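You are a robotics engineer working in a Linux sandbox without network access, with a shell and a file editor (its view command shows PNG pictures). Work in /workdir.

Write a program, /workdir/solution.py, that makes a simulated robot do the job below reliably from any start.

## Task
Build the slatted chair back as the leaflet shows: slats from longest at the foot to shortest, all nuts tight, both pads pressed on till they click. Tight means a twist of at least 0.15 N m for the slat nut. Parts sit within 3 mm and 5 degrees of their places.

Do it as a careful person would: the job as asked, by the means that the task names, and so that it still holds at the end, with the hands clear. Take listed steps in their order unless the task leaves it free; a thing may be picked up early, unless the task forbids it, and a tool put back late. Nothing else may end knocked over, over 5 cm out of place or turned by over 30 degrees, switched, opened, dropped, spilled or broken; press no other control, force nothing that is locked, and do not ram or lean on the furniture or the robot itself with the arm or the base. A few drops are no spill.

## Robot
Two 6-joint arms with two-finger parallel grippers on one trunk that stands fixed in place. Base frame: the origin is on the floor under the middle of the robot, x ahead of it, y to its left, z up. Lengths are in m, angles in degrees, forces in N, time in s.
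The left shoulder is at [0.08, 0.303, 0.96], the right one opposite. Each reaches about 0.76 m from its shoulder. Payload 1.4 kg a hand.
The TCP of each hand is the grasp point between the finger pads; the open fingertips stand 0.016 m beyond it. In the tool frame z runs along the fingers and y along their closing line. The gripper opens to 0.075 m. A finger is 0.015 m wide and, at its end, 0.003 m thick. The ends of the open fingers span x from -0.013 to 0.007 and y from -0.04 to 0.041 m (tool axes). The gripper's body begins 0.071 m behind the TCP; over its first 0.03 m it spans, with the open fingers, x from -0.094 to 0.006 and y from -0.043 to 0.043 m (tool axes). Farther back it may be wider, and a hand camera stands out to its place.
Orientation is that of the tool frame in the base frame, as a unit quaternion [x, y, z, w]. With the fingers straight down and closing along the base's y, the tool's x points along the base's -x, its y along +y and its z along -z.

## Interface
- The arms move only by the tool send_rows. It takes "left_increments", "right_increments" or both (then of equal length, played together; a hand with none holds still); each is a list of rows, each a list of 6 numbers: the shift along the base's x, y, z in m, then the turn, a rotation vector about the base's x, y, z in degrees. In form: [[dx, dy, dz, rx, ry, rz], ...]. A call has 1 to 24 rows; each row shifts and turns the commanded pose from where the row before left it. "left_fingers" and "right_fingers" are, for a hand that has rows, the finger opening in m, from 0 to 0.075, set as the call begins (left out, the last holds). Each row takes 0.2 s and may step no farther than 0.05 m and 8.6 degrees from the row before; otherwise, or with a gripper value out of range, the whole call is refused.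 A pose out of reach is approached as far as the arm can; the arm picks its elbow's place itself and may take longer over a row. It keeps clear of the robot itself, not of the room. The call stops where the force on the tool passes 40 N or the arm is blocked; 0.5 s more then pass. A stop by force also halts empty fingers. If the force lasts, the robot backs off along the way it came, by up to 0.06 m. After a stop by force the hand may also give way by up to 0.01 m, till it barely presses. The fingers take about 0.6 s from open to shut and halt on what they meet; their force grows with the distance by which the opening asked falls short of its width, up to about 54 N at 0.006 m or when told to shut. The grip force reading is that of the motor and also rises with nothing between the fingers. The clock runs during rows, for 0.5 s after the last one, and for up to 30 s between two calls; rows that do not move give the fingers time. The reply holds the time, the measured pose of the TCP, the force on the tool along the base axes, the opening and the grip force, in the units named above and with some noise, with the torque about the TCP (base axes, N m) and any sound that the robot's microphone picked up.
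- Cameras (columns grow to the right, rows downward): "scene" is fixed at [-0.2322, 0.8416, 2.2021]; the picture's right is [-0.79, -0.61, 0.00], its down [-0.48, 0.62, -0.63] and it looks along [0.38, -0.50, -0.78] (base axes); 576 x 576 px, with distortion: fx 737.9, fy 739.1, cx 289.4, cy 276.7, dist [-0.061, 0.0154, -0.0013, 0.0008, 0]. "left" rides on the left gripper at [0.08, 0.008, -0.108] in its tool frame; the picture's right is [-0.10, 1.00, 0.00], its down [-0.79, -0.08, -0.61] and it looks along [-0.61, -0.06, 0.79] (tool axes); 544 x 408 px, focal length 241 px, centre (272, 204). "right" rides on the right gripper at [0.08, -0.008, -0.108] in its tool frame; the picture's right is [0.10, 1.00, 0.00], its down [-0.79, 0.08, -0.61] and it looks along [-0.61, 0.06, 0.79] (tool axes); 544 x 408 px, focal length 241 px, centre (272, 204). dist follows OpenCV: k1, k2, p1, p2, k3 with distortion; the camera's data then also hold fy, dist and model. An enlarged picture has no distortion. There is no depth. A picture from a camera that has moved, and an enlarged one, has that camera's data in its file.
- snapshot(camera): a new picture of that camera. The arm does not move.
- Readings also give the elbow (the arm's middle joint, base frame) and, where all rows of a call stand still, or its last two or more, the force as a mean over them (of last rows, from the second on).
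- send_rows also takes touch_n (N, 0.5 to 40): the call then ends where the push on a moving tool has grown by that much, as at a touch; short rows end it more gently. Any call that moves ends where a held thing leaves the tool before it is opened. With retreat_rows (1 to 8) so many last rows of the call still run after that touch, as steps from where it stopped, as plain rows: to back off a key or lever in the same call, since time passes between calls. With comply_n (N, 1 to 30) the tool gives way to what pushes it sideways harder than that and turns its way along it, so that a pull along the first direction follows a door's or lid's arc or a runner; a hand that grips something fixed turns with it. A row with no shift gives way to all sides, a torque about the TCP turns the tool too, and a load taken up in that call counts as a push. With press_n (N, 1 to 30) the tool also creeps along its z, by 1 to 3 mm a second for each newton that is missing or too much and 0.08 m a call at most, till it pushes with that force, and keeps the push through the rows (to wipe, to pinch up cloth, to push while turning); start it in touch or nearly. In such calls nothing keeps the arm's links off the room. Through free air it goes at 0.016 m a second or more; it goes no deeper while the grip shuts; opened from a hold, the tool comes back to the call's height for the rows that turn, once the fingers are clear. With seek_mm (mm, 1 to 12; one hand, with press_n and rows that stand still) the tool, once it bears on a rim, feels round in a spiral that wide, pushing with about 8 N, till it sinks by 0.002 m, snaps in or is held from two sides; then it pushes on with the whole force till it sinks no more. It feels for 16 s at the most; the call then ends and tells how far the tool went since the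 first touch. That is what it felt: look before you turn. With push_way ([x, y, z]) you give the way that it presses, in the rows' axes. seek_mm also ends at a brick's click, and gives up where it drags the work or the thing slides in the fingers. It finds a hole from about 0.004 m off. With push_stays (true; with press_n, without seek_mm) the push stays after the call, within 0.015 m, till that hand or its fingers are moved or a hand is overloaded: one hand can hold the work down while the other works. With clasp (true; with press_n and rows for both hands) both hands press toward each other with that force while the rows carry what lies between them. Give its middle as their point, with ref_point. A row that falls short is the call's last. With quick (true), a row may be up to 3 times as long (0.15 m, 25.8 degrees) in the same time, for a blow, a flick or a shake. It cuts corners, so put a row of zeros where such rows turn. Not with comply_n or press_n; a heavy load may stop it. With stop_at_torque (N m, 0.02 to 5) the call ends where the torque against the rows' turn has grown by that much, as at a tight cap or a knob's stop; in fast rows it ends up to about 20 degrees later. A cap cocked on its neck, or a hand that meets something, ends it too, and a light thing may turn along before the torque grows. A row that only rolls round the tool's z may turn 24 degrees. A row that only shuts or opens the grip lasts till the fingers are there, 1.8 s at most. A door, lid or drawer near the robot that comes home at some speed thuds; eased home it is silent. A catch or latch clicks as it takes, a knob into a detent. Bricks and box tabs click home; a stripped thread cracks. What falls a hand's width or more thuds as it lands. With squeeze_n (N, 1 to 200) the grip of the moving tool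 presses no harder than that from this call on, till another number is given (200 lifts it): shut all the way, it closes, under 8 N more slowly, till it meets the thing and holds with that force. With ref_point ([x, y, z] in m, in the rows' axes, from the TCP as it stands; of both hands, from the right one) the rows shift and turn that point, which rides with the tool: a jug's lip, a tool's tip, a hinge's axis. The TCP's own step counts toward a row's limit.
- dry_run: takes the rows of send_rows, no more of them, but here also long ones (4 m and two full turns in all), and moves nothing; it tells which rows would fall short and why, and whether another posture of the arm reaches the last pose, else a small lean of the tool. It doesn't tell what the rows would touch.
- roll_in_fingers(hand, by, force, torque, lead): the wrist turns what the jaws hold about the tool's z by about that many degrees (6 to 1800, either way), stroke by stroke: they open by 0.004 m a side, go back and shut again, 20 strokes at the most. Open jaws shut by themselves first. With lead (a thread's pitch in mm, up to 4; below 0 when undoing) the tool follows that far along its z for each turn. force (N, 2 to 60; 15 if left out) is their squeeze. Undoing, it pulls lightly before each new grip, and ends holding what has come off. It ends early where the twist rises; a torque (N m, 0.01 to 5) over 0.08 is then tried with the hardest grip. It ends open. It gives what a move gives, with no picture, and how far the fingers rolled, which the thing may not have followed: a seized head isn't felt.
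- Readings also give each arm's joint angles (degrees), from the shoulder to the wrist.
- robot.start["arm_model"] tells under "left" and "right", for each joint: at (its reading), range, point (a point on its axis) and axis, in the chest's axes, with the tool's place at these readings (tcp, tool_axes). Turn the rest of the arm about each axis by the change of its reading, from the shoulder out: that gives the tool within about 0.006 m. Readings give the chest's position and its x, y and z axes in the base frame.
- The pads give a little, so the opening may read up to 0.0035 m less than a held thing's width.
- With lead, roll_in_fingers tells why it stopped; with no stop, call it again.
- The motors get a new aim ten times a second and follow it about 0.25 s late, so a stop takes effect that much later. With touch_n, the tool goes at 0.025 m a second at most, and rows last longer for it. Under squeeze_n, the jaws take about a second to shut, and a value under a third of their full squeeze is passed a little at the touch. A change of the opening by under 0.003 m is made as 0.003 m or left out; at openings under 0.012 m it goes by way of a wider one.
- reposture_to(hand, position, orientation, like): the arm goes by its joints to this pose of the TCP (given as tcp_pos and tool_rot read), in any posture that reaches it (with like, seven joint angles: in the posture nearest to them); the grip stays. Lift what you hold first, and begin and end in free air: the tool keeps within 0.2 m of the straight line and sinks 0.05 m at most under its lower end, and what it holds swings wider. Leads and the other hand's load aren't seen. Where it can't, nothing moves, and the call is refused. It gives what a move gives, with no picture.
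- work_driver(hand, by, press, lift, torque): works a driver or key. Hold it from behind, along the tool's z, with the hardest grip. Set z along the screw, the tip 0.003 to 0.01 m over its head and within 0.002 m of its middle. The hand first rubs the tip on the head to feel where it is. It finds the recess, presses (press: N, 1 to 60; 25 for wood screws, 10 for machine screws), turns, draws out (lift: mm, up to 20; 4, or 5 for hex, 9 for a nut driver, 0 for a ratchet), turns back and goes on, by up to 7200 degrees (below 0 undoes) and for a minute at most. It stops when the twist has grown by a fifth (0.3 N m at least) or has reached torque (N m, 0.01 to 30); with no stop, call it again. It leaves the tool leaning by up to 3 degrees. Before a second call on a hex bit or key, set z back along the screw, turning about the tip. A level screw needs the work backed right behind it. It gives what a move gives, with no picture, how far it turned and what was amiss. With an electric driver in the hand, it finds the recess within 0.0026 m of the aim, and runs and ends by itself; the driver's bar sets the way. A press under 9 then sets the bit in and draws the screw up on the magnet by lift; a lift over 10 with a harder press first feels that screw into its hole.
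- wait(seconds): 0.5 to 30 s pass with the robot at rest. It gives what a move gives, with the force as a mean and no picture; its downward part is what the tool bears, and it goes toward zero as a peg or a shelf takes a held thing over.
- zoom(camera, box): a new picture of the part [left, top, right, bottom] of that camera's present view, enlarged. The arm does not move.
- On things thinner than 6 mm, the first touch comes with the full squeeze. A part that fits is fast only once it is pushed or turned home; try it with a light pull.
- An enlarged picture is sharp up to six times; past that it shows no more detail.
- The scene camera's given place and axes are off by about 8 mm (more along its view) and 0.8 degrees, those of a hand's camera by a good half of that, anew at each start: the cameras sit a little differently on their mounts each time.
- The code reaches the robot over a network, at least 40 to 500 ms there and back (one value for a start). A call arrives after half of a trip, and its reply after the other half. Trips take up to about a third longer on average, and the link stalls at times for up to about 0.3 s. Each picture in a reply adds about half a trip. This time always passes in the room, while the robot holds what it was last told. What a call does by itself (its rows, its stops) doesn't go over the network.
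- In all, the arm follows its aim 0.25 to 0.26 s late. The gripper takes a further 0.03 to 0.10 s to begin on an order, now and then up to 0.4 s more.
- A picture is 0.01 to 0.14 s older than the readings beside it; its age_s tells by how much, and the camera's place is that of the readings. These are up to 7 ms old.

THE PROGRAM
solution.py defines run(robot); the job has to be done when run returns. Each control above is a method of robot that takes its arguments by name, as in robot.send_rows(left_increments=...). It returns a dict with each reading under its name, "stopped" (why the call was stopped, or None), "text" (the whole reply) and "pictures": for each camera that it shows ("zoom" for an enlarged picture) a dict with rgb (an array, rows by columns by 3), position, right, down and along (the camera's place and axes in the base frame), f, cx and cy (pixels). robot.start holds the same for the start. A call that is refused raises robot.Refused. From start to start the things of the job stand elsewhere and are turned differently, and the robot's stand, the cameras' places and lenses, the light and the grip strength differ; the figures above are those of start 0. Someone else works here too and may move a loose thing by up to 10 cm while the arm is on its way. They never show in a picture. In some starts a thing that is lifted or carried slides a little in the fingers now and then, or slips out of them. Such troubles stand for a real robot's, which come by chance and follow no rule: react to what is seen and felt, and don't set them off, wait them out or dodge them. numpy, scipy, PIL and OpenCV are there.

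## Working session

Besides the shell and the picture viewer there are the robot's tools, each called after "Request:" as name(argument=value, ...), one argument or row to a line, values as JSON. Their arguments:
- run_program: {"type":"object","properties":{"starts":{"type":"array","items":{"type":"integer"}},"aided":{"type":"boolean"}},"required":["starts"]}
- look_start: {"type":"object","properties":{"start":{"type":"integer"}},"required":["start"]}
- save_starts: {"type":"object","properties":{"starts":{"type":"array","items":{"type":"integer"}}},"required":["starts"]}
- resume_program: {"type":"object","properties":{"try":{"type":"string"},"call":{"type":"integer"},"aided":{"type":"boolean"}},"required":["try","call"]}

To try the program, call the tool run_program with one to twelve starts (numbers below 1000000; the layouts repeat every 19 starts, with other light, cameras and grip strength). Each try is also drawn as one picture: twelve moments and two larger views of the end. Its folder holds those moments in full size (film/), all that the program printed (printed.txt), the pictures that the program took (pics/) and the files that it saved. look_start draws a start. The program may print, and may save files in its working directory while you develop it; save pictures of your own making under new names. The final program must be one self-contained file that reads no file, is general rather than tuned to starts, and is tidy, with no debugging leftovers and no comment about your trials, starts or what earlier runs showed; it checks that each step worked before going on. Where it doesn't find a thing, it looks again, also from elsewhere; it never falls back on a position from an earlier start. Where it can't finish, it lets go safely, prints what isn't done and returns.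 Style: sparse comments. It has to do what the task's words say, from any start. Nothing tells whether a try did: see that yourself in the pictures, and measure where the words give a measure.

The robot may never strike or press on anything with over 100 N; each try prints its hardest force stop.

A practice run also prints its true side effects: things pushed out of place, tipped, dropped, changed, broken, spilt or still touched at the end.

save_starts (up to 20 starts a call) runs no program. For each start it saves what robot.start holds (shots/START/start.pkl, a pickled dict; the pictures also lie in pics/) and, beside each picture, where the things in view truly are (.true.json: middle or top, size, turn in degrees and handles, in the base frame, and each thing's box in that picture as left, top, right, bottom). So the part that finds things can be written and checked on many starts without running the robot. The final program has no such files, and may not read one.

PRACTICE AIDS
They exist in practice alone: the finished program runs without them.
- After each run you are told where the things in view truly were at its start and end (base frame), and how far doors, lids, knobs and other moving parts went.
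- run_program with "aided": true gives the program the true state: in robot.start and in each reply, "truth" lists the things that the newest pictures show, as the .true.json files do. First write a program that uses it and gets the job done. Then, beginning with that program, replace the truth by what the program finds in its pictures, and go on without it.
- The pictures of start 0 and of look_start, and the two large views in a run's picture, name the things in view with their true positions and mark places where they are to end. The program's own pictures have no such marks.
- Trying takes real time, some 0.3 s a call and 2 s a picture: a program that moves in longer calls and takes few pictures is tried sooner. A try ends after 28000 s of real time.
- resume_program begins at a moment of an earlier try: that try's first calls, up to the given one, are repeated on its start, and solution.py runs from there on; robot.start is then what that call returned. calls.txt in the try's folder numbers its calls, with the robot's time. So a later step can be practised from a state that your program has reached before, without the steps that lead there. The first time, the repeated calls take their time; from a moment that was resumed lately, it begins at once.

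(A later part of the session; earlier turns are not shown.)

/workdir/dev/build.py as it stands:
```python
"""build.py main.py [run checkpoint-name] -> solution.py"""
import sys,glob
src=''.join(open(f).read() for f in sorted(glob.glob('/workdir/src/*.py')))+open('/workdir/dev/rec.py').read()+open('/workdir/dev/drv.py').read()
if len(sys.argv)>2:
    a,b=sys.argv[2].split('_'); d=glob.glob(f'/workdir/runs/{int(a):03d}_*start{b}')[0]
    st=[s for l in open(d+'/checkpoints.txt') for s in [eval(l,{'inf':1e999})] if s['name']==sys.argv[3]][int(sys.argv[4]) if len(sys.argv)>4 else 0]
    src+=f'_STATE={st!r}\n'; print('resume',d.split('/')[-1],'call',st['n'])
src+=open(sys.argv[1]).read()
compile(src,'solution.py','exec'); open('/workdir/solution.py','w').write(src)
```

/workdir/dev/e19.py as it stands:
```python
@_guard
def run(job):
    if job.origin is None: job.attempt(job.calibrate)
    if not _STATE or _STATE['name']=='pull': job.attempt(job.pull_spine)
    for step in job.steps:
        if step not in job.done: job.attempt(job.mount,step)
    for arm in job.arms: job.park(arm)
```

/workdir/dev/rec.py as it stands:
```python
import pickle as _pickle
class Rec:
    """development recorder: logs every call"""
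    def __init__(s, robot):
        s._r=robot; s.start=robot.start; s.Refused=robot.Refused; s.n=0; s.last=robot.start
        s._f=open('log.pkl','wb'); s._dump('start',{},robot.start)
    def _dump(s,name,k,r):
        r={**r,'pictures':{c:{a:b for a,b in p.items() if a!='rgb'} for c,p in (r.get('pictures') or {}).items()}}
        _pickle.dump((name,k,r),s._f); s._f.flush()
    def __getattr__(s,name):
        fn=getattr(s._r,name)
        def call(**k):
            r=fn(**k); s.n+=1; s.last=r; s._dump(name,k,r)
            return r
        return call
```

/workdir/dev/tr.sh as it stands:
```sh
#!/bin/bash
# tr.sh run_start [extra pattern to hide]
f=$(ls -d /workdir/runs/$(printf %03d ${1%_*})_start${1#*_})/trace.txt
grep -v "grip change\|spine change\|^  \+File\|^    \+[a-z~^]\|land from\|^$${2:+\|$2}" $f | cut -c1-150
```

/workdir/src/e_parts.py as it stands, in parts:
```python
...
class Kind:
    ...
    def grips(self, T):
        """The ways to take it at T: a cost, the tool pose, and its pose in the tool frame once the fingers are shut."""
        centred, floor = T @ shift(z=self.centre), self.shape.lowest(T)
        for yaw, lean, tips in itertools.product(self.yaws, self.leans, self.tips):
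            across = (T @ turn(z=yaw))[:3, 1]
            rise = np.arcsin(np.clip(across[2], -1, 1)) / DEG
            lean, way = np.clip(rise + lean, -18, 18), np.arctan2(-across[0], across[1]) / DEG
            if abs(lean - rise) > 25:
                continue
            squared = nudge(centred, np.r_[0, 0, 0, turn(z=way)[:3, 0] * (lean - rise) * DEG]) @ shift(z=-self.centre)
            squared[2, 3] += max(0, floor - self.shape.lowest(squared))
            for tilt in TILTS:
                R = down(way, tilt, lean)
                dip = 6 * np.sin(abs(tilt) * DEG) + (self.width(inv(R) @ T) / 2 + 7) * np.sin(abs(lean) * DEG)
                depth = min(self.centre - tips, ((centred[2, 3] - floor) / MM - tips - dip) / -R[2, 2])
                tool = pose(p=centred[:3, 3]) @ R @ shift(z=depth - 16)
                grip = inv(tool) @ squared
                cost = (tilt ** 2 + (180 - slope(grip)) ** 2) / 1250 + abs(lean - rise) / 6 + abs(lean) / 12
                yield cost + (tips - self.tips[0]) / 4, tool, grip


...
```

```bash
cd /workdir; (timeout 250 python3 dev/smoke.py dev/e19.py 31_4 - 110 2200 2>&1 | tail -32) & (timeout 250 python3 dev/smoke.py dev/e19.py 31_4 "nut 1" 100 2500 > /tmp/s2.txt 2>&1); wait; echo; tail -30 /tmp/s2.txt
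```

```text
Trying again: the left arm was stopped on its way.
log ends
cover
 430  630.8 ===== nut 1
 436  634.7 look right [ 411.49 -261.44] from [306.34 126.28 826.36] yaw 135.5 slope 1.6
 444  639.7 look right [ 442.45 -229.2 ] from [307.56 128.95 821.85] yaw 135.5 slope 1.0
 448  648.6 look right [ 272.45 -229.2 ] from [304.29 130.18 826.62] yaw 136.4 slope 1.5
 457  652.0 look right [ 442.45 -409.2 ] from [308.   130.89 826.55] yaw 136.2 slope 1.2
 458  652.0 recognise nut none at [344.   212.   760.08] yaw 0.0 slope 0.0 best 0.38
 462  652.0 recognise nut none at [300.   210.   760.08] yaw 0.0 slope 0.0 best 0.44
 522  652.0 recognise nut none at [324.   212.   760.08] yaw 0.0 slope 0.0 best 0.36
 525  652.0 recognise nut none at [270.   182.   760.08] yaw 0.0 slope 0.0 best 0.50
1149  849.8 look left [270. 182.] from [217.35 581.76 880.99] yaw 50.4 slope 0.6
 402  468.7 look right [351.94  33.79] from [ 230.75 -587.11  870.02] yaw -53.9 slope 1.5
 411  601.8 look right [410.   0.] from [ 426.73 -269.96  795.39] yaw -2.5 slope 0.8
 416  612.5 look right [480.  40.] from [361.57 -33.4  829.64] yaw 78.3 slope 1.5
 421  619.0 look right [340.  40.] from [324.82 115.18 826.79] yaw 131.7 slope 2.5
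 428  623.7 look right [ 410. -100.] from [324.06 116.18 817.74] yaw 132.0 slope 2.1
 432  632.7 look right [410. 120.] from [320.72 113.57 813.64] yaw 131.9 slope 2.7
 444  637.8 look right [540.   0.] from [324.05 118.25 817.72] yaw 131.9 slope 1.6
 448  648.6 look right [270.   0.] from [321.46 116.72 819.47] yaw 132.5 slope 2.2
 448  648.6 TROUBLE in search_spine : the spine is not to be seen
 448  648.6 recover
 467  667.7 look left [351.94  33.79] from [235.18 573.63 878.21] yaw 51.8 slope 2.7
 482  685.9 look left [410.   0.] from [329.89 119.77 804.56] yaw -150.8 slope 2.5
 495  735.5 look left [480.  40.] from [321.68 118.51 814.85] yaw -30.2 slope 2.4
 508  780.2 look left [340.  40.] from [322.33 115.47 815.74] yaw -30.4 slope 2.4
 510  815.1    ! ['stopped in row 18 (left hand): the torque grew by the amount asked; the commanded pose is now the measured one']
 510  819.5 TROUBLE in go : the left arm was stopped on its way
 510  819.5 recover
1149  841.4 look left [351.94  33.79] from [236.71 579.07 880.02] yaw 51.9 slope 3.0


Trying again: the fingers do not get down beside the nut.
log ends
   4   12.0 look left [410.   0.] from [328.66  50.   906.22] yaw 1.5 slope 20.8
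 398  585.0 ===== nut 1
 402  595.3 look right [ 342.45 -289.2 ] from [ 222.23 -325.55 1020.52] yaw -0.9 slope 13.0
 403  595.3 recognise nut 0.77 n 292 [ 414.07 -261.17  761.73] yaw 1.2 slope 0.3 moved [-1.93  0.83  1.64  0.04 -0.33  1.23]
 403  595.3 plan [ 414.07 -261.17  761.73] yaw 1.2 slope 0.3 cost 0.5 ('right', 'tool yaw 1 tilt 15 lean 0')
 406  599.7 recognise nut 0.81 n 314 [ 411.49 -261.44  763.68] yaw 0.6 slope 0.3 moved [-2.57 -0.27  1.95 -0.05  0.   -0.68]
 406  599.7 plan [ 411.49 -261.44  763.68] yaw 0.6 slope 0.3 cost 0.4 ('right', 'tool yaw 1 tilt 15 lean -0')
 408  604.0 land from [ 7.07  0.35  2.73 -0.15 14.01  0.29]
 425  624.6 landed    [-98.96 391.25  40.82 -16.2    5.89 134.24] pulses 16 [1.  1.3 0.9]
 425  624.6 TROUBLE in grasp : the fingers do not get down beside the nut
 425  624.6 recover
 430  630.8 ===== nut 1
 436  634.7 look right [ 411.49 -261.44] from [306.34 126.28 826.36] yaw 135.5 slope 1.6
 444  639.7 look right [ 442.45 -229.2 ] from [307.56 128.95 821.85] yaw 135.5 slope 1.0
 448  648.6 look right [ 272.45 -229.2 ] from [304.29 130.18 826.62] yaw 136.4 slope 1.5
 457  652.0 look right [ 442.45 -409.2 ] from [308.   130.89 826.55] yaw 136.2 slope 1.2
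 458  652.0 recognise nut none at [344.   212.   760.08] yaw 0.0 slope 0.0 best 0.38
 462  652.0 recognise nut none at [300.   210.   760.08] yaw 0.0 slope 0.0 best 0.44
 522  652.0 recognise nut none at [324.   212.   760.08] yaw 0.0 slope 0.0 best 0.36
 525  652.0 recognise nut none at [270.   182.   760.08] yaw 0.0 slope 0.0 best 0.50
1149  849.8 look left [270. 182.] from [217.35 581.76 880.99] yaw 50.4 slope 0.6
```

```bash
cd /workdir; sed -i 's|(180 - slope(grip)) \*\* 2) / 1250|(180 - slope(grip)) ** 2) / 600|' src/e_parts.py; python3 dev/build.py dev/e19.py; tail -8 solution.py
```

```text
    return run
@_guard
def run(job):
    if job.origin is None: job.attempt(job.calibrate)
    if not _STATE or _STATE['name']=='pull': job.attempt(job.pull_spine)
    for step in job.steps:
        if step not in job.done: job.attempt(job.mount,step)
    for arm in job.arms: job.park(arm)
```

Request:
run_program(
  starts=[2,3,4,5,9,10,11,13,15,16,17,18],
  aided=true,
)

```text
start 2: the program ran to its end; ended at 2713 s after 1516 calls; force stops 0; side effects: back pad0 is still touched; picture: runs/033_start2/film.png
truly, at the start (base frame, m): backrest spine middle [0.466, 0.069, 0.764], turned -90.0 degrees; rubber buffer middle [0.381, -0.166, 0.746], turned 170.0 degrees; extra long slat middle [0.466, 0.304, 0.778], turned -90.0 degrees; rubber buffer middle [0.379, -0.327, 0.746], turned -31.0 degrees; long slat middle [0.466, 0.514, 0.774], turned -90.0 degrees; rubber buffer middle [0.437, -0.223, 0.755], turned -124.0 degrees; medium slat middle [0.466, 0.444, 0.772], turned -90.0 degrees; rubber buffer middle [0.466, -0.361, 0.755], turned -90.0 degrees; short slat middle [0.466, 0.374, 0.769], turned -90.0 degrees; slat nut middle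 [0.529, -0.169, 0.762], turned -90.0 degrees; slat nut middle [0.529, -0.233, 0.762], turned -90.0 degrees; slat nut middle [0.529, -0.297, 0.762], turned -90.0 degrees; slat nut middle [0.506, -0.401, 0.749], turned 179.0 degrees; lumbar pad middle [0.615, -0.197, 0.763], turned 27.0 degrees; lumbar pad middle [0.603, -0.325, 0.763], turned 0.0 degrees; slat board middle [0.466, 0.409, 0.753], turned -90.0 degrees
truly, at the end (base frame, m): backrest spine middle [0.321, 0.048, 0.764], turned -90.0 degrees; rubber buffer middle [0.321, -0.023, 0.762], turned -91.0 degrees; extra long slat middle [0.321, 0.137, 0.785], turned -92.0 degrees; long slat middle [0.321, 0.057, 0.781], turned -87.0 degrees; rubber buffer middle [0.322, -0.103, 0.762], turned -90.0 degrees; medium slat middle [0.321, -0.023, 0.779], turned -91.0 degrees; short slat middle [0.322, -0.103, 0.776], turned -89.0 degrees; slat nut middle [0.321, -0.023, 0.783], turned -45.0 degrees; slat nut middle [0.321, 0.057, 0.783], turned -42.0 degrees; slat nut middle [0.32, 0.137, 0.783], turned -44.0 degrees; slat nut middle [0.321, -0.103, 0.783], turned -45.0 degrees; lumbar pad middle [0.398, 0.134, 0.823], turned 91.0 degrees; lumbar pad middle [0.603, -0.325, 0.763], turned 0.0 degrees; slat board middle [0.466, 0.409, 0.753], turned -90.0 degrees; backrest leaflet middle [0.757, 0.073, 0.873], turned -91.0 degrees; buffer board middle [0.541, -0.265, 0.751], turned -90.0 degrees
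Trying again: the fingers do not get down beside the buffer.
Trying again: the short slat does not go on.
Trying again: the fingers do not get down beside the nut.
Trying again: the spine is not where it was.
Trying again: the spine is not where it was.
Trying again: the spine is not where it was.
Trying again: the spine is not where it was.
Trying again: the spine is not where it was.
Trying again: the spine is not where it was.
Trying again: the spine is not where it was.
FAILED Trouble('it went wrong too often')

start 3: the program ran to its end; ended at 1185 s after 570 calls; force stops 0; side effects: none; picture: runs/033_start3/film.png
truly, at the start (base frame, m): backrest spine middle [0.466, -0.072, 0.764], turned -90.0 degrees; rubber buffer middle [0.371, -0.496, 0.746], turned 73.0 degrees; extra long slat middle [0.466, 0.163, 0.778], turned -90.0 degrees; rubber buffer middle [0.367, -0.345, 0.746], turned 179.0 degrees; long slat middle [0.466, 0.373, 0.774], turned -90.0 degrees; rubber buffer middle [0.395, -0.429, 0.746], turned 131.0 degrees; medium slat middle [0.466, 0.303, 0.772], turned -90.0 degrees; rubber buffer middle [0.466, -0.503, 0.755], turned -90.0 degrees; short slat middle [0.466, 0.233, 0.769], turned -90.0 degrees; slat nut middle [0.529, -0.311, 0.762], turned -90.0 degrees; slat nut middle [0.529, -0.375, 0.762], turned -90.0 degrees; slat nut middle [0.529, -0.439, 0.762], turned -90.0 degrees; slat nut middle [0.529, -0.503, 0.762], turned -90.0 degrees; lumbar pad middle [0.603, -0.347, 0.763], turned 0.0 degrees; lumbar pad middle [0.603, -0.467, 0.763], turned 0.0 degrees; slat board middle [0.466, 0.268, 0.753], turned -90.0 degrees
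truly, at the end (base frame, m): backrest spine middle [0.332, -0.07, 0.764], turned -91.0 degrees; rubber buffer middle [0.33, -0.222, 0.762], turned 89.0 degrees; extra long slat middle [0.332, 0.018, 0.785], turned -91.0 degrees; rubber buffer middle [0.331, -0.142, 0.762], turned -91.0 degrees; long slat middle [0.332, -0.062, 0.781], turned -90.0 degrees; rubber buffer middle [0.332, -0.062, 0.762], turned 89.0 degrees; medium slat middle [0.331, -0.142, 0.779], turned -91.0 degrees; rubber buffer middle [0.333, 0.018, 0.762], turned -91.0 degrees; short slat middle [0.334, 0.092, 0.758], turned -90.0 degrees; slat nut middle [0.529, -0.311, 0.762], turned -90.0 degrees; slat nut middle [0.529, -0.375, 0.762], turned -90.0 degrees; slat nut middle [0.529, -0.439, 0.762], turned -90.0 degrees; slat nut middle [0.529, -0.503, 0.762], turned -90.0 degrees; lumbar pad middle [0.603, -0.347, 0.763], turned 0.0 degrees; lumbar pad middle [0.603, -0.467, 0.763], turned 0.0 degrees; slat board middle [0.466, 0.268, 0.753], turned -90.0 degrees
Trying again: there is no way to take the short slat.
Trying again: no short slat is to be seen within reach.
Trying again: there is no way to take the short slat.
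Trying again: no short slat is to be seen within reach.
Trying again: there is no way to take the short slat.
Trying again: no short slat is to be seen within reach.
Trying again: there is no way to take the short slat.
FAILED Trouble('it went wrong too often')

start 4: the program ran to its end; ended at 1850 s after 1022 calls; force stops 0; side effects: none; picture: runs/033_start4/film.png
truly, at the start (base frame, m): backrest spine middle [0.36, 0.034, 0.764], turned -90.0 degrees; rubber buffer middle [0.309, -0.245, 0.751], turned 125.0 degrees; extra long slat middle [0.36, 0.269, 0.778], turned -90.0 degrees; rubber buffer middle [0.283, -0.31, 0.746], turned 104.0 degrees; long slat middle [0.36, 0.479, 0.774], turned -90.0 degrees; rubber buffer middle [0.273, -0.183, 0.746], turned -9.0 degrees; medium slat middle [0.36, 0.409, 0.772], turned -90.0 degrees; rubber buffer middle [0.298, -0.395, 0.746], turned -17.0 degrees; short slat middle [0.36, 0.339, 0.769], turned -90.0 degrees; slat nut middle [0.423, -0.205, 0.762], turned -90.0 degrees; slat nut middle [0.423, -0.269, 0.762], turned -90.0 degrees; slat nut middle [0.423, -0.333, 0.762], turned -90.0 degrees; slat nut middle [0.39, -0.421, 0.756], turned -102.0 degrees; lumbar pad middle [0.497, -0.241, 0.763], turned 0.0 degrees; lumbar pad middle [0.497, -0.361, 0.763], turned 0.0 degrees; slat board middle [0.36, 0.374, 0.753], turned -90.0 degrees
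truly, at the end (base frame, m): backrest spine middle [0.352, 0.033, 0.764], turned -91.0 degrees; rubber buffer middle [0.351, -0.038, 0.762], turned 88.0 degrees; extra long slat middle [0.354, 0.121, 0.785], turned -90.0 degrees; long slat middle [0.352, 0.041, 0.781], turned -91.0 degrees; rubber buffer middle [0.349, -0.118, 0.762], turned -92.0 degrees; medium slat middle [0.351, -0.038, 0.779], turned -91.0 degrees; rubber buffer middle [0.352, 0.042, 0.762], turned 90.0 degrees; short slat middle [0.349, -0.118, 0.776], turned -93.0 degrees; slat nut middle [0.352, 0.042, 0.783], turned -47.0 degrees; slat nut middle [0.351, -0.038, 0.783], turned -45.0 degrees; slat nut middle [0.349, -0.118, 0.783], turned -46.0 degrees; slat nut middle [0.354, 0.122, 0.783], turned -45.0 degrees; lumbar pad middle [0.429, 0.122, 0.803], turned -90.0 degrees; lumbar pad middle [0.279, 0.121, 0.803], turned 90.0 degrees; slat board middle [0.36, 0.374, 0.753], turned -90.0 degrees; buffer board middle [0.434, -0.301, 0.751], turned -90.0 degrees
Trying again: the fingers do not get down beside the pad.

start 5: the program ran to its end; ended at 2233 s after 1125 calls; force stops 0; side effects: none; picture: runs/033_start5/film.png
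truly, at the start (base frame, m): backrest spine middle [0.464, 0.07, 0.764], turned -94.0 degrees; rubber buffer middle [0.388, -0.152, 0.746], turned -86.0 degrees; extra long slat middle [0.466, 0.304, 0.778], turned -90.0 degrees; rubber buffer middle [0.466, -0.233, 0.755], turned -90.0 degrees; long slat middle [0.466, 0.514, 0.774], turned -90.0 degrees; rubber buffer middle [0.478, -0.33, 0.755], turned 88.0 degrees; medium slat middle [0.466, 0.444, 0.772], turned -90.0 degrees; rubber buffer middle [0.367, -0.216, 0.746], turned -134.0 degrees; short slat middle [0.466, 0.374, 0.769], turned -90.0 degrees; slat nut middle [0.529, -0.169, 0.762], turned -90.0 degrees; slat nut middle [0.529, -0.233, 0.762], turned -90.0 degrees; slat nut middle [0.529, -0.297, 0.762], turned -90.0 degrees; slat nut middle [0.529, -0.361, 0.762], turned -90.0 degrees; lumbar pad middle [0.603, -0.205, 0.763], turned 0.0 degrees; lumbar pad middle [0.603, -0.325, 0.763], turned 0.0 degrees; slat board middle [0.466, 0.409, 0.753], turned -90.0 degrees
truly, at the end (base frame, m): backrest spine middle [0.331, 0.065, 0.764], turned -93.0 degrees; rubber buffer middle [0.332, 0.073, 0.762], turned -93.0 degrees; extra long slat middle [0.336, 0.153, 0.785], turned -93.0 degrees; rubber buffer middle [0.325, -0.087, 0.762], turned -93.0 degrees; long slat middle [0.332, 0.074, 0.781], turned -93.0 degrees; rubber buffer middle [0.335, 0.153, 0.762], turned 87.0 degrees; medium slat middle [0.329, -0.006, 0.779], turned -93.0 degrees; rubber buffer middle [0.329, -0.007, 0.762], turned -93.0 degrees; short slat middle [0.325, -0.086, 0.776], turned -92.0 degrees; slat nut middle [0.332, 0.073, 0.783], turned -92.0 degrees; slat nut middle [0.335, 0.153, 0.783], turned -174.0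 degrees; slat nut middle [0.325, -0.087, 0.783], turned -46.0 degrees; slat nut middle [0.328, -0.007, 0.783], turned -4.0 degrees; lumbar pad middle [0.411, 0.149, 0.803], turned -93.0 degrees; lumbar pad middle [0.261, 0.157, 0.803], turned 87.0 degrees; slat board middle [0.466, 0.409, 0.753], turned -90.0 degrees
Trying again: the fingers do not get down beside the buffer.
Trying again: the fingers do not get down beside the buffer.

start 9: the program ran to its end; ended at 2938 s after 1457 calls; force stops 0; side effects: none; picture: runs/033_start9/film.png
truly, at the start (base frame, m): backrest spine middle [0.36, 0.105, 0.764], turned -90.0 degrees; rubber buffer middle [0.279, -0.117, 0.746], turned -47.0 degrees; extra long slat middle [0.36, 0.34, 0.778], turned -90.0 degrees; rubber buffer middle [0.269, -0.18, 0.746], turned -32.0 degrees; long slat middle [0.36, 0.55, 0.774], turned -90.0 degrees; rubber buffer middle [0.358, -0.328, 0.755], turned 25.0 degrees; medium slat middle [0.36, 0.48, 0.772], turned -90.0 degrees; rubber buffer middle [0.285, -0.28, 0.746], turned 167.0 degrees; short slat middle [0.36, 0.41, 0.769], turned -90.0 degrees; slat nut middle [0.422, -0.143, 0.762], turned -87.0 degrees; slat nut middle [0.426, -0.206, 0.762], turned -87.0 degrees; slat nut middle [0.43, -0.27, 0.762], turned -87.0 degrees; slat nut middle [0.434, -0.334, 0.762], turned -87.0 degrees; lumbar pad middle [0.498, -0.174, 0.763], turned 3.0 degrees; lumbar pad middle [0.505, -0.294, 0.763], turned 3.0 degrees; buffer board middle [0.44, -0.238, 0.751], turned -87.0 degrees
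truly, at the end (base frame, m): backrest spine middle [0.346, 0.1, 0.764], turned -89.0 degrees; rubber buffer middle [0.346, 0.109, 0.762], turned 91.0 degrees; extra long slat middle [0.345, 0.189, 0.785], turned -88.0 degrees; rubber buffer middle [0.35, -0.051, 0.762], turned -89.0 degrees; long slat middle [0.346, 0.109, 0.781], turned -88.0 degrees; rubber buffer middle [0.348, 0.029, 0.762], turned 90.0 degrees; medium slat middle [0.348, 0.029, 0.779], turned -90.0 degrees; short slat middle [0.35, -0.051, 0.776], turned -91.0 degrees; slat nut middle [0.348, 0.029, 0.783], turned -44.0 degrees; slat nut middle [0.344, 0.189, 0.783], turned -44.0 degrees; slat nut middle [0.346, 0.109, 0.783], turned -44.0 degrees; slat nut middle [0.35, -0.051, 0.783], turned 1.0 degrees; lumbar pad middle [0.42, 0.191, 0.803], turned 91.0 degrees; lumbar pad middle [0.27, 0.187, 0.803], turned -88.0 degrees; slat board middle [0.36, 0.445, 0.753], turned -90.0 degrees; buffer board middle [0.44, -0.238, 0.751], turned -87.0 degrees
Trying again: the fingers do not get down beside the nut.
Trying again: the right arm was stopped on its way.
Trying again: the right hand does not reach.

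start 10: the program ran to its end; ended at 2530 s after 1145 calls; force stops 0; side effects: none; picture: runs/033_start10/film.png
truly, at the start (base frame, m): backrest spine middle [0.431, -0.037, 0.764], turned -90.0 degrees; rubber buffer middle [0.394, -0.295, 0.753], turned 170.0 degrees; extra long slat middle [0.431, 0.198, 0.778], turned -90.0 degrees; rubber buffer middle [0.337, -0.47, 0.746], turned -31.0 degrees; long slat middle [0.431, 0.408, 0.774], turned -90.0 degrees; rubber buffer middle [0.393, -0.394, 0.753], turned -48.0 degrees; medium slat middle [0.431, 0.338, 0.772], turned -90.0 degrees; rubber buffer middle [0.336, -0.322, 0.746], turned -50.0 degrees; short slat middle [0.431, 0.268, 0.769], turned -90.0 degrees; slat nut middle [0.494, -0.275, 0.762], turned -90.0 degrees; slat nut middle [0.494, -0.339, 0.762], turned -90.0 degrees; slat nut middle [0.494, -0.403, 0.762], turned -90.0 degrees; slat nut middle [0.494, -0.467, 0.762], turned -90.0 degrees; lumbar pad middle [0.568, -0.311, 0.763], turned 0.0 degrees; lumbar pad middle [0.568, -0.431, 0.763], turned 0.0 degrees; slat board middle [0.431, 0.303, 0.753], turned -90.0 degrees
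truly, at the end (base frame, m): backrest spine middle [0.354, -0.039, 0.764], turned -91.0 degrees; rubber buffer middle [0.351, -0.19, 0.762], turned -94.0 degrees; extra long slat middle [0.356, 0.05, 0.785], turned -92.0 degrees; rubber buffer middle [0.354, -0.03, 0.762], turned 89.0 degrees; long slat middle [0.354, -0.03, 0.781], turned -91.0 degrees; rubber buffer middle [0.352, -0.11, 0.762], turned -94.0 degrees; medium slat middle [0.352, -0.11, 0.779], turned -94.0 degrees; short slat middle [0.351, -0.19, 0.776], turned 86.0 degrees; slat nut middle [0.351, -0.19, 0.783], turned -90.0 degrees; slat nut middle [0.352, -0.11, 0.783], turned -45.0 degrees; slat nut middle [0.354, -0.03, 0.783], turned -46.0 degrees; slat nut middle [0.356, 0.05, 0.783], turned 2.0 degrees; lumbar pad middle [0.431, 0.048, 0.803], turned 89.0 degrees; lumbar pad middle [0.281, 0.052, 0.803], turned -92.0 degrees; buffer board middle [0.506, -0.371, 0.751], turned -90.0 degrees; slat board middle [0.431, 0.303, 0.753], turned -90.0 degrees
Trying again: the spine is not where it was.
Trying again: the spine is not where it was.

start 11: the program ran to its end; ended at 2677 s after 1420 calls; force stops 0; side effects: none; picture: runs/033_start11/film.png
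truly, at the start (base frame, m): backrest spine middle [0.466, 0.069, 0.764], turned -90.0 degrees; rubber buffer middle [0.376, -0.217, 0.746], turned -149.0 degrees; extra long slat middle [0.466, 0.304, 0.778], turned -90.0 degrees; rubber buffer middle [0.496, -0.348, 0.755], turned 95.0 degrees; long slat middle [0.466, 0.514, 0.774], turned -90.0 degrees; rubber buffer middle [0.411, -0.279, 0.746], turned -144.0 degrees; medium slat middle [0.466, 0.444, 0.772], turned -90.0 degrees; rubber buffer middle [0.374, -0.341, 0.746], turned -107.0 degrees; short slat middle [0.466, 0.374, 0.769], turned -90.0 degrees; slat nut middle [0.529, -0.169, 0.762], turned -90.0 degrees; slat nut middle [0.529, -0.233, 0.762], turned -90.0 degrees; slat nut middle [0.529, -0.297, 0.762], turned -90.0 degrees; slat nut middle [0.458, -0.408, 0.752], turned 132.0 degrees; lumbar pad middle [0.603, -0.205, 0.763], turned 0.0 degrees; lumbar pad middle [0.603, -0.325, 0.763], turned 0.0 degrees; slat board middle [0.466, 0.409, 0.753], turned -90.0 degrees
truly, at the end (base frame, m): backrest spine middle [0.36, 0.063, 0.764], turned -89.0 degrees; rubber buffer middle [0.362, -0.089, 0.762], turned -91.0 degrees; extra long slat middle [0.359, 0.152, 0.785], turned -87.0 degrees; long slat middle [0.36, 0.072, 0.781], turned -92.0 degrees; rubber buffer middle [0.362, -0.009, 0.762], turned -89.0 degrees; medium slat middle [0.362, -0.008, 0.779], turned -89.0 degrees; rubber buffer middle [0.36, 0.072, 0.762], turned -92.0 degrees; short slat middle [0.363, -0.088, 0.776], turned -91.0 degrees; slat nut middle [0.361, -0.008, 0.783], turned -44.0 degrees; slat nut middle [0.36, 0.072, 0.783], turned -38.0 degrees; slat nut middle [0.359, 0.152, 0.783], turned -44.0 degrees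; slat nut middle [0.362, -0.088, 0.783], turned 91.0 degrees; lumbar pad middle [0.284, 0.148, 0.803], turned -89.0 degrees; lumbar pad middle [0.434, 0.155, 0.803], turned 93.0 degrees; slat board middle [0.466, 0.409, 0.753], turned -90.0 degrees; buffer board middle [0.54, -0.265, 0.751], turned -90.0 degrees
Trying again: the fingers did not close on the nut.
Trying again: the pad is not where it was.
Trying again: the fingers do not get down beside the pad.

start 13: the program ran to its end; ended at 2458 s after 1276 calls; force stops 0; side effects: none; picture: runs/033_start13/film.png
truly, at the start (base frame, m): backrest spine middle [0.395, -0.001, 0.764], turned -90.0 degrees; rubber buffer middle [0.301, -0.223, 0.746], turned 164.0 degrees; extra long slat middle [0.395, 0.234, 0.778], turned -90.0 degrees; rubber buffer middle [0.356, -0.29, 0.753], turned 132.0 degrees; long slat middle [0.395, 0.444, 0.774], turned -90.0 degrees; rubber buffer middle [0.297, -0.422, 0.746], turned 150.0 degrees; medium slat middle [0.395, 0.374, 0.772], turned -90.0 degrees; rubber buffer middle [0.348, -0.355, 0.751], turned -66.0 degrees; short slat middle [0.395, 0.304, 0.769], turned -90.0 degrees; slat nut middle [0.458, -0.24, 0.762], turned -90.0 degrees; slat nut middle [0.458, -0.304, 0.762], turned -90.0 degrees; slat nut middle [0.458, -0.368, 0.762], turned -90.0 degrees; slat nut middle [0.458, -0.432, 0.762], turned -90.0 degrees; lumbar pad middle [0.532, -0.276, 0.763], turned 0.0 degrees; lumbar pad middle [0.532, -0.396, 0.763], turned 0.0 degrees; buffer board middle [0.47, -0.336, 0.751], turned -90.0 degrees
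truly, at the end (base frame, m): backrest spine middle [0.326, -0.013, 0.764], turned -94.0 degrees; rubber buffer middle [0.332, 0.074, 0.762], turned -93.0 degrees; extra long slat middle [0.332, 0.075, 0.785], turned -93.0 degrees; rubber buffer middle [0.316, -0.165, 0.762], turned 86.0 degrees; long slat middle [0.327, -0.004, 0.781], turned -93.0 degrees; rubber buffer middle [0.327, -0.005, 0.762], turned -94.0 degrees; medium slat middle [0.321, -0.084, 0.779], turned -95.0 degrees; rubber buffer middle [0.321, -0.085, 0.762], turned -96.0 degrees; short slat middle [0.316, -0.164, 0.776], turned -94.0 degrees; slat nut middle [0.326, -0.005, 0.783], turned -48.0 degrees; slat nut middle [0.321, -0.085, 0.783], turned -51.0 degrees; slat nut middle [0.316, -0.165, 0.783], turned -48.0 degrees; slat nut middle [0.332, 0.075, 0.783], turned -172.0 degrees; lumbar pad middle [0.407, 0.071, 0.803], turned -93.0 degrees; lumbar pad middle [0.257, 0.078, 0.803], turned 87.0 degrees; slat board middle [0.395, 0.339, 0.753], turned -90.0 degrees
Trying again: the fingers do not get down beside the nut.
Trying again: the fingers do not get down beside the pad.
Trying again: the fingers do not get down beside the pad.

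start 15: the program ran to its end; ended at 2683 s after 1418 calls; force stops 0; side effects: none; picture: runs/033_start15/film.png
truly, at the start (base frame, m): backrest spine middle [0.394, -0.003, 0.764], turned -91.0 degrees; rubber buffer middle [0.304, -0.24, 0.746], turned 46.0 degrees; extra long slat middle [0.395, 0.234, 0.778], turned -90.0 degrees; rubber buffer middle [0.362, -0.318, 0.754], turned 87.0 degrees; long slat middle [0.395, 0.444, 0.774], turned -90.0 degrees; rubber buffer middle [0.305, -0.377, 0.746], turned -165.0 degrees; medium slat middle [0.395, 0.374, 0.772], turned -90.0 degrees; rubber buffer middle [0.339, -0.435, 0.746], turned 100.0 degrees; short slat middle [0.395, 0.304, 0.769], turned -90.0 degrees; slat nut middle [0.458, -0.24, 0.762], turned -90.0 degrees; slat nut middle [0.458, -0.304, 0.762], turned -90.0 degrees; slat nut middle [0.458, -0.368, 0.762], turned -90.0 degrees; slat nut middle [0.438, -0.468, 0.751], turned 125.0 degrees; lumbar pad middle [0.532, -0.276, 0.763], turned 0.0 degrees; lumbar pad middle [0.532, -0.396, 0.763], turned 0.0 degrees; slat board middle [0.395, 0.339, 0.753], turned -90.0 degrees
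truly, at the end (base frame, m): backrest spine middle [0.342, -0.006, 0.764], turned -91.0 degrees; rubber buffer middle [0.342, 0.002, 0.762], turned 88.0 degrees; extra long slat middle [0.344, 0.082, 0.785], turned -92.0 degrees; rubber buffer middle [0.339, -0.158, 0.762], turned 89.0 degrees; long slat middle [0.342, 0.002, 0.781], turned -91.0 degrees; rubber buffer middle [0.34, -0.078, 0.762], turned -91.0 degrees; medium slat middle [0.34, -0.078, 0.779], turned -91.0 degrees; short slat middle [0.338, -0.158, 0.776], turned -91.0 degrees; slat nut middle [0.34, -0.078, 0.783], turned -39.0 degrees; slat nut middle [0.344, 0.082, 0.783], turned -45.0 degrees; slat nut middle [0.342, 0.002, 0.783], turned -61.0 degrees; slat nut middle [0.338, -0.158, 0.783], turned -135.0 degrees; lumbar pad middle [0.419, 0.08, 0.803], turned -90.0 degrees; lumbar pad middle [0.269, 0.085, 0.803], turned 88.0 degrees; slat board middle [0.395, 0.337, 0.753], turned -90.0 degrees; buffer board middle [0.47, -0.336, 0.751], turned -90.0 degrees
Trying again: the fingers do not get down beside the buffer.
Trying again: the short slat does not go on.
Trying again: the short slat does not go on.
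Trying again: the short slat does not go on.
Trying again: the fingers do not get down beside the pad.

start 16: the program ran to its end; ended at 2764 s after 1490 calls; force stops 0; side effects: back pad0 is still touched; picture: runs/033_start16/film.png
truly, at the start (base frame, m): backrest spine middle [0.466, 0.069, 0.764], turned -90.0 degrees; rubber buffer middle [0.368, -0.223, 0.746], turned -120.0 degrees; extra long slat middle [0.466, 0.304, 0.778], turned -90.0 degrees; rubber buffer middle [0.384, -0.315, 0.746], turned 93.0 degrees; long slat middle [0.466, 0.514, 0.774], turned -90.0 degrees; rubber buffer middle [0.477, -0.196, 0.755], turned 38.0 degrees; medium slat middle [0.466, 0.444, 0.772], turned -90.0 degrees; rubber buffer middle [0.446, -0.346, 0.755], turned 52.0 degrees; short slat middle [0.466, 0.374, 0.769], turned -90.0 degrees; slat nut middle [0.529, -0.169, 0.762], turned -90.0 degrees; slat nut middle [0.529, -0.233, 0.762], turned -90.0 degrees; slat nut middle [0.529, -0.297, 0.762], turned -90.0 degrees; slat nut middle [0.529, -0.361, 0.762], turned -90.0 degrees; lumbar pad middle [0.603, -0.205, 0.763], turned 0.0 degrees; lumbar pad middle [0.603, -0.325, 0.763], turned 0.0 degrees; slat board middle [0.466, 0.409, 0.753], turned -90.0 degrees
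truly, at the end (base frame, m): backrest spine middle [0.345, 0.061, 0.764], turned -89.0 degrees; extra long slat middle [0.344, 0.15, 0.785], turned -92.0 degrees; long slat middle [0.345, 0.07, 0.781], turned -91.0 degrees; rubber buffer middle [0.346, -0.01, 0.762], turned 91.0 degrees; medium slat middle [0.345, -0.01, 0.779], turned -90.0 degrees; rubber buffer middle [0.345, 0.07, 0.762], turned 88.0 degrees; short slat middle [0.346, -0.09, 0.776], turned -89.0 degrees; slat nut middle [0.346, -0.09, 0.783], turned -44.0 degrees; slat nut middle [0.345, -0.01, 0.783], turned -44.0 degrees; slat nut middle [0.345, 0.07, 0.783], turned -45.0 degrees; slat nut middle [0.344, 0.15, 0.783], turned -47.0 degrees; lumbar pad middle [0.421, 0.147, 0.811], turned 89.0 degrees; lumbar pad middle [0.603, -0.326, 0.763], turned 0.0 degrees; slat board middle [0.466, 0.41, 0.753], turned -90.0 degrees; backrest leaflet middle [0.756, 0.07, 0.873], turned -90.0 degrees; buffer board middle [0.541, -0.266, 0.751], turned -90.0 degrees
Trying again: the fingers did not close on the nut.
Trying again: the pad does not go on.
Trying again: the pad does not go on.
Trying again: the pad does not go on.
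Trying again: the pad does not go on.
Trying again: the pad does not go on.
Trying again: the pad does not go on.
Trying again: the pad does not go on.
FAILED Trouble('it went wrong too often')

start 17: the program ran to its end; ended at 2167 s after 1075 calls; force stops 0; side effects: none; picture: runs/033_start17/film.png
truly, at the start (base frame, m): backrest spine middle [0.431, -0.037, 0.764], turned -90.0 degrees; rubber buffer middle [0.383, -0.37, 0.751], turned -39.0 degrees; extra long slat middle [0.431, 0.198, 0.778], turned -90.0 degrees; rubber buffer middle [0.373, -0.286, 0.746], turned -142.0 degrees; long slat middle [0.431, 0.408, 0.774], turned -90.0 degrees; rubber buffer middle [0.352, -0.438, 0.746], turned 54.0 degrees; medium slat middle [0.431, 0.338, 0.772], turned -90.0 degrees; rubber buffer middle [0.431, -0.467, 0.755], turned -90.0 degrees; short slat middle [0.431, 0.268, 0.769], turned -90.0 degrees; slat nut middle [0.494, -0.275, 0.762], turned -90.0 degrees; slat nut middle [0.494, -0.339, 0.762], turned -90.0 degrees; slat nut middle [0.494, -0.403, 0.762], turned -90.0 degrees; slat nut middle [0.494, -0.467, 0.762], turned -90.0 degrees; lumbar pad middle [0.568, -0.311, 0.763], turned 0.0 degrees; lumbar pad middle [0.568, -0.431, 0.763], turned 0.0 degrees; buffer board middle [0.506, -0.371, 0.751], turned -90.0 degrees
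truly, at the end (base frame, m): backrest spine middle [0.342, -0.037, 0.764], turned -91.0 degrees; rubber buffer middle [0.341, -0.188, 0.762], turned -92.0 degrees; extra long slat middle [0.344, 0.052, 0.785], turned -90.0 degrees; rubber buffer middle [0.344, 0.051, 0.762], turned -90.0 degrees; long slat middle [0.343, -0.028, 0.781], turned -93.0 degrees; rubber buffer middle [0.341, -0.109, 0.762], turned 88.0 degrees; medium slat middle [0.341, -0.108, 0.779], turned -92.0 degrees; rubber buffer middle [0.342, -0.028, 0.762], turned -92.0 degrees; short slat middle [0.34, -0.188, 0.776], turned 88.0 degrees; slat nut middle [0.34, -0.189, 0.783], turned -136.0 degrees; slat nut middle [0.343, -0.029, 0.783], turned -46.0 degrees; slat nut middle [0.341, -0.109, 0.783], turned -46.0 degrees; slat nut middle [0.344, 0.051, 0.783], turned -46.0 degrees; lumbar pad middle [0.419, 0.052, 0.803], turned 93.0 degrees; lumbar pad middle [0.269, 0.051, 0.803], turned -91.0 degrees; slat board middle [0.431, 0.303, 0.753], turned -90.0 degrees
Trying again: the fingers do not get down beside the pad.
Trying again: the fingers do not get down beside the pad.

start 18: the program ran to its end; ended at 2403 s after 1381 calls; force stops 2, the hardest at 40 N; side effects: none; picture: runs/033_start18/film.png
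truly, at the start (base frame, m): backrest spine middle [0.466, -0.001, 0.764], turned -90.0 degrees; rubber buffer middle [0.366, -0.258, 0.746], turned 112.0 degrees; extra long slat middle [0.466, 0.234, 0.778], turned -90.0 degrees; rubber buffer middle [0.449, -0.279, 0.755], turned 180.0 degrees; long slat middle [0.466, 0.444, 0.774], turned -90.0 degrees; rubber buffer middle [0.385, -0.365, 0.746], turned 61.0 degrees; medium slat middle [0.466, 0.374, 0.772], turned -90.0 degrees; rubber buffer middle [0.46, -0.393, 0.755], turned 135.0 degrees; short slat middle [0.466, 0.304, 0.769], turned -90.0 degrees; slat nut middle [0.529, -0.24, 0.762], turned -90.0 degrees; slat nut middle [0.529, -0.304, 0.762], turned -90.0 degrees; slat nut middle [0.515, -0.358, 0.757], turned 72.0 degrees; slat nut middle [0.485, -0.455, 0.756], turned 89.0 degrees; lumbar pad middle [0.603, -0.276, 0.763], turned 0.0 degrees; lumbar pad middle [0.603, -0.396, 0.763], turned 0.0 degrees; slat board middle [0.466, 0.339, 0.753], turned -90.0 degrees
truly, at the end (base frame, m): backrest spine middle [0.348, 0.0, 0.764], turned -92.0 degrees; rubber buffer middle [0.35, 0.088, 0.762], turned 87.0 degrees; extra long slat middle [0.35, 0.088, 0.785], turned -92.0 degrees; rubber buffer middle [0.343, -0.151, 0.762], turned 88.0 degrees; long slat middle [0.348, 0.008, 0.781], turned -92.0 degrees; rubber buffer middle [0.348, 0.008, 0.762], turned 88.0 degrees; medium slat middle [0.345, -0.071, 0.779], turned -94.0 degrees; rubber buffer middle [0.345, -0.072, 0.762], turned 87.0 degrees; short slat middle [0.339, -0.148, 0.783], turned -159.0 degrees; slat nut middle [0.35, 0.088, 0.783], turned -46.0 degrees; slat nut middle [0.343, -0.151, 0.79], turned 146.0 degrees; slat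 nut middle [0.345, -0.071, 0.783], turned 118.0 degrees; slat nut middle [0.348, 0.009, 0.783], turned 132.0 degrees; lumbar pad middle [0.275, 0.091, 0.803], turned 87.0 degrees; lumbar pad middle [0.425, 0.085, 0.803], turned 89.0 degrees; slat board middle [0.466, 0.339, 0.753], turned -90.0 degrees
Trying again: the spine is not where it was.
Trying again: the spine is not where it was.
Trying again: the spine is not where it was.
Trying again: the right arm was stopped on its way.
Trying again: the right arm was stopped on its way.
```

```bash
cd /workdir; cp -r src src_033; dev/tr.sh 33_18 | awk '/===== short slat/{f=1} /===== nut 1/{f=0} f' | cut -c1-170 | head -70
```

```text
 322  495.6 ===== short slat
 324  501.0 look left [446.62 323.52] from [267.32 339.   969.65] yaw 1.5 slope 21.5
 326  507.2 look left [448.2  301.52] from [445.55 296.17 916.87] yaw -89.2 slope 0.1
 327  507.2 recognise short slat 0.79 n 415 [446.29 297.35 770.95] yaw -0.1 slope 0.5 moved [ 1.08 -1.65  0.99  0.44  0.25  2.88]
 327  507.2 plan [446.29 297.35 770.95] yaw -0.1 slope 0.5 cost 2.9 ('left', 'tool yaw -0 tilt 21 lean 0')
 330  514.0 recognise short slat 0.79 n 297 [448.88 300.03 772.42] yaw -0.1 slope 0.3 moved [ 2.59  2.68  1.47 -0.32 -0.   -0.02]
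 330  514.0 plan [448.88 300.03 772.42] yaw -0.1 slope 0.3 cost 2.7 ('left', 'tool yaw -0 tilt 21 lean 0')
 333  519.7 grasp left miss [ 1.36 -0.27  0.22 -0.14 -0.17  0.08] width 39.300000000000004
 336  521.9 insert left
 339  527.3 sight: part at [-3.85 -0.21 37.17 -0.78  0.71]
 342  532.6 pushed: miss [-0.93  0.21  1.99 -0.05  0.02 -0.09] force [-1.73  2.95 -0.33]
 344  532.6 sight: part at [ 1.71  1.14  3.51  0.15 -0.1 ]
 355  544.6 landed    [-0.39 -0.36 -1.75 -0.26  0.2   0.18] pulses 10 [0.42 0.28 0.35]
 356  546.6 pushed: miss [-0.98 -0.42  2.61 -0.09  0.29  0.1 ] force [-1.78  2.95  1.11]
 358  546.6 sight: part at [ 0.74  0.4  -6.63  0.08  0.46]
 359  548.8 pushed: miss [ 1.34 -0.28  4.7  -0.16 -0.34  0.12] force [ 2.19 -3.77  1.79]
 363  552.1 recognise short slat 0.85 n 177 [ 329.71 -159.15  780.42] yaw -1.0 slope 0.2 moved [ 0.97  0.17  0.46  0.22 -0.42  0.06]
 363  552.1 sits True [ 0.76  0.18  0.68  0.22 -0.42  0.06]
```

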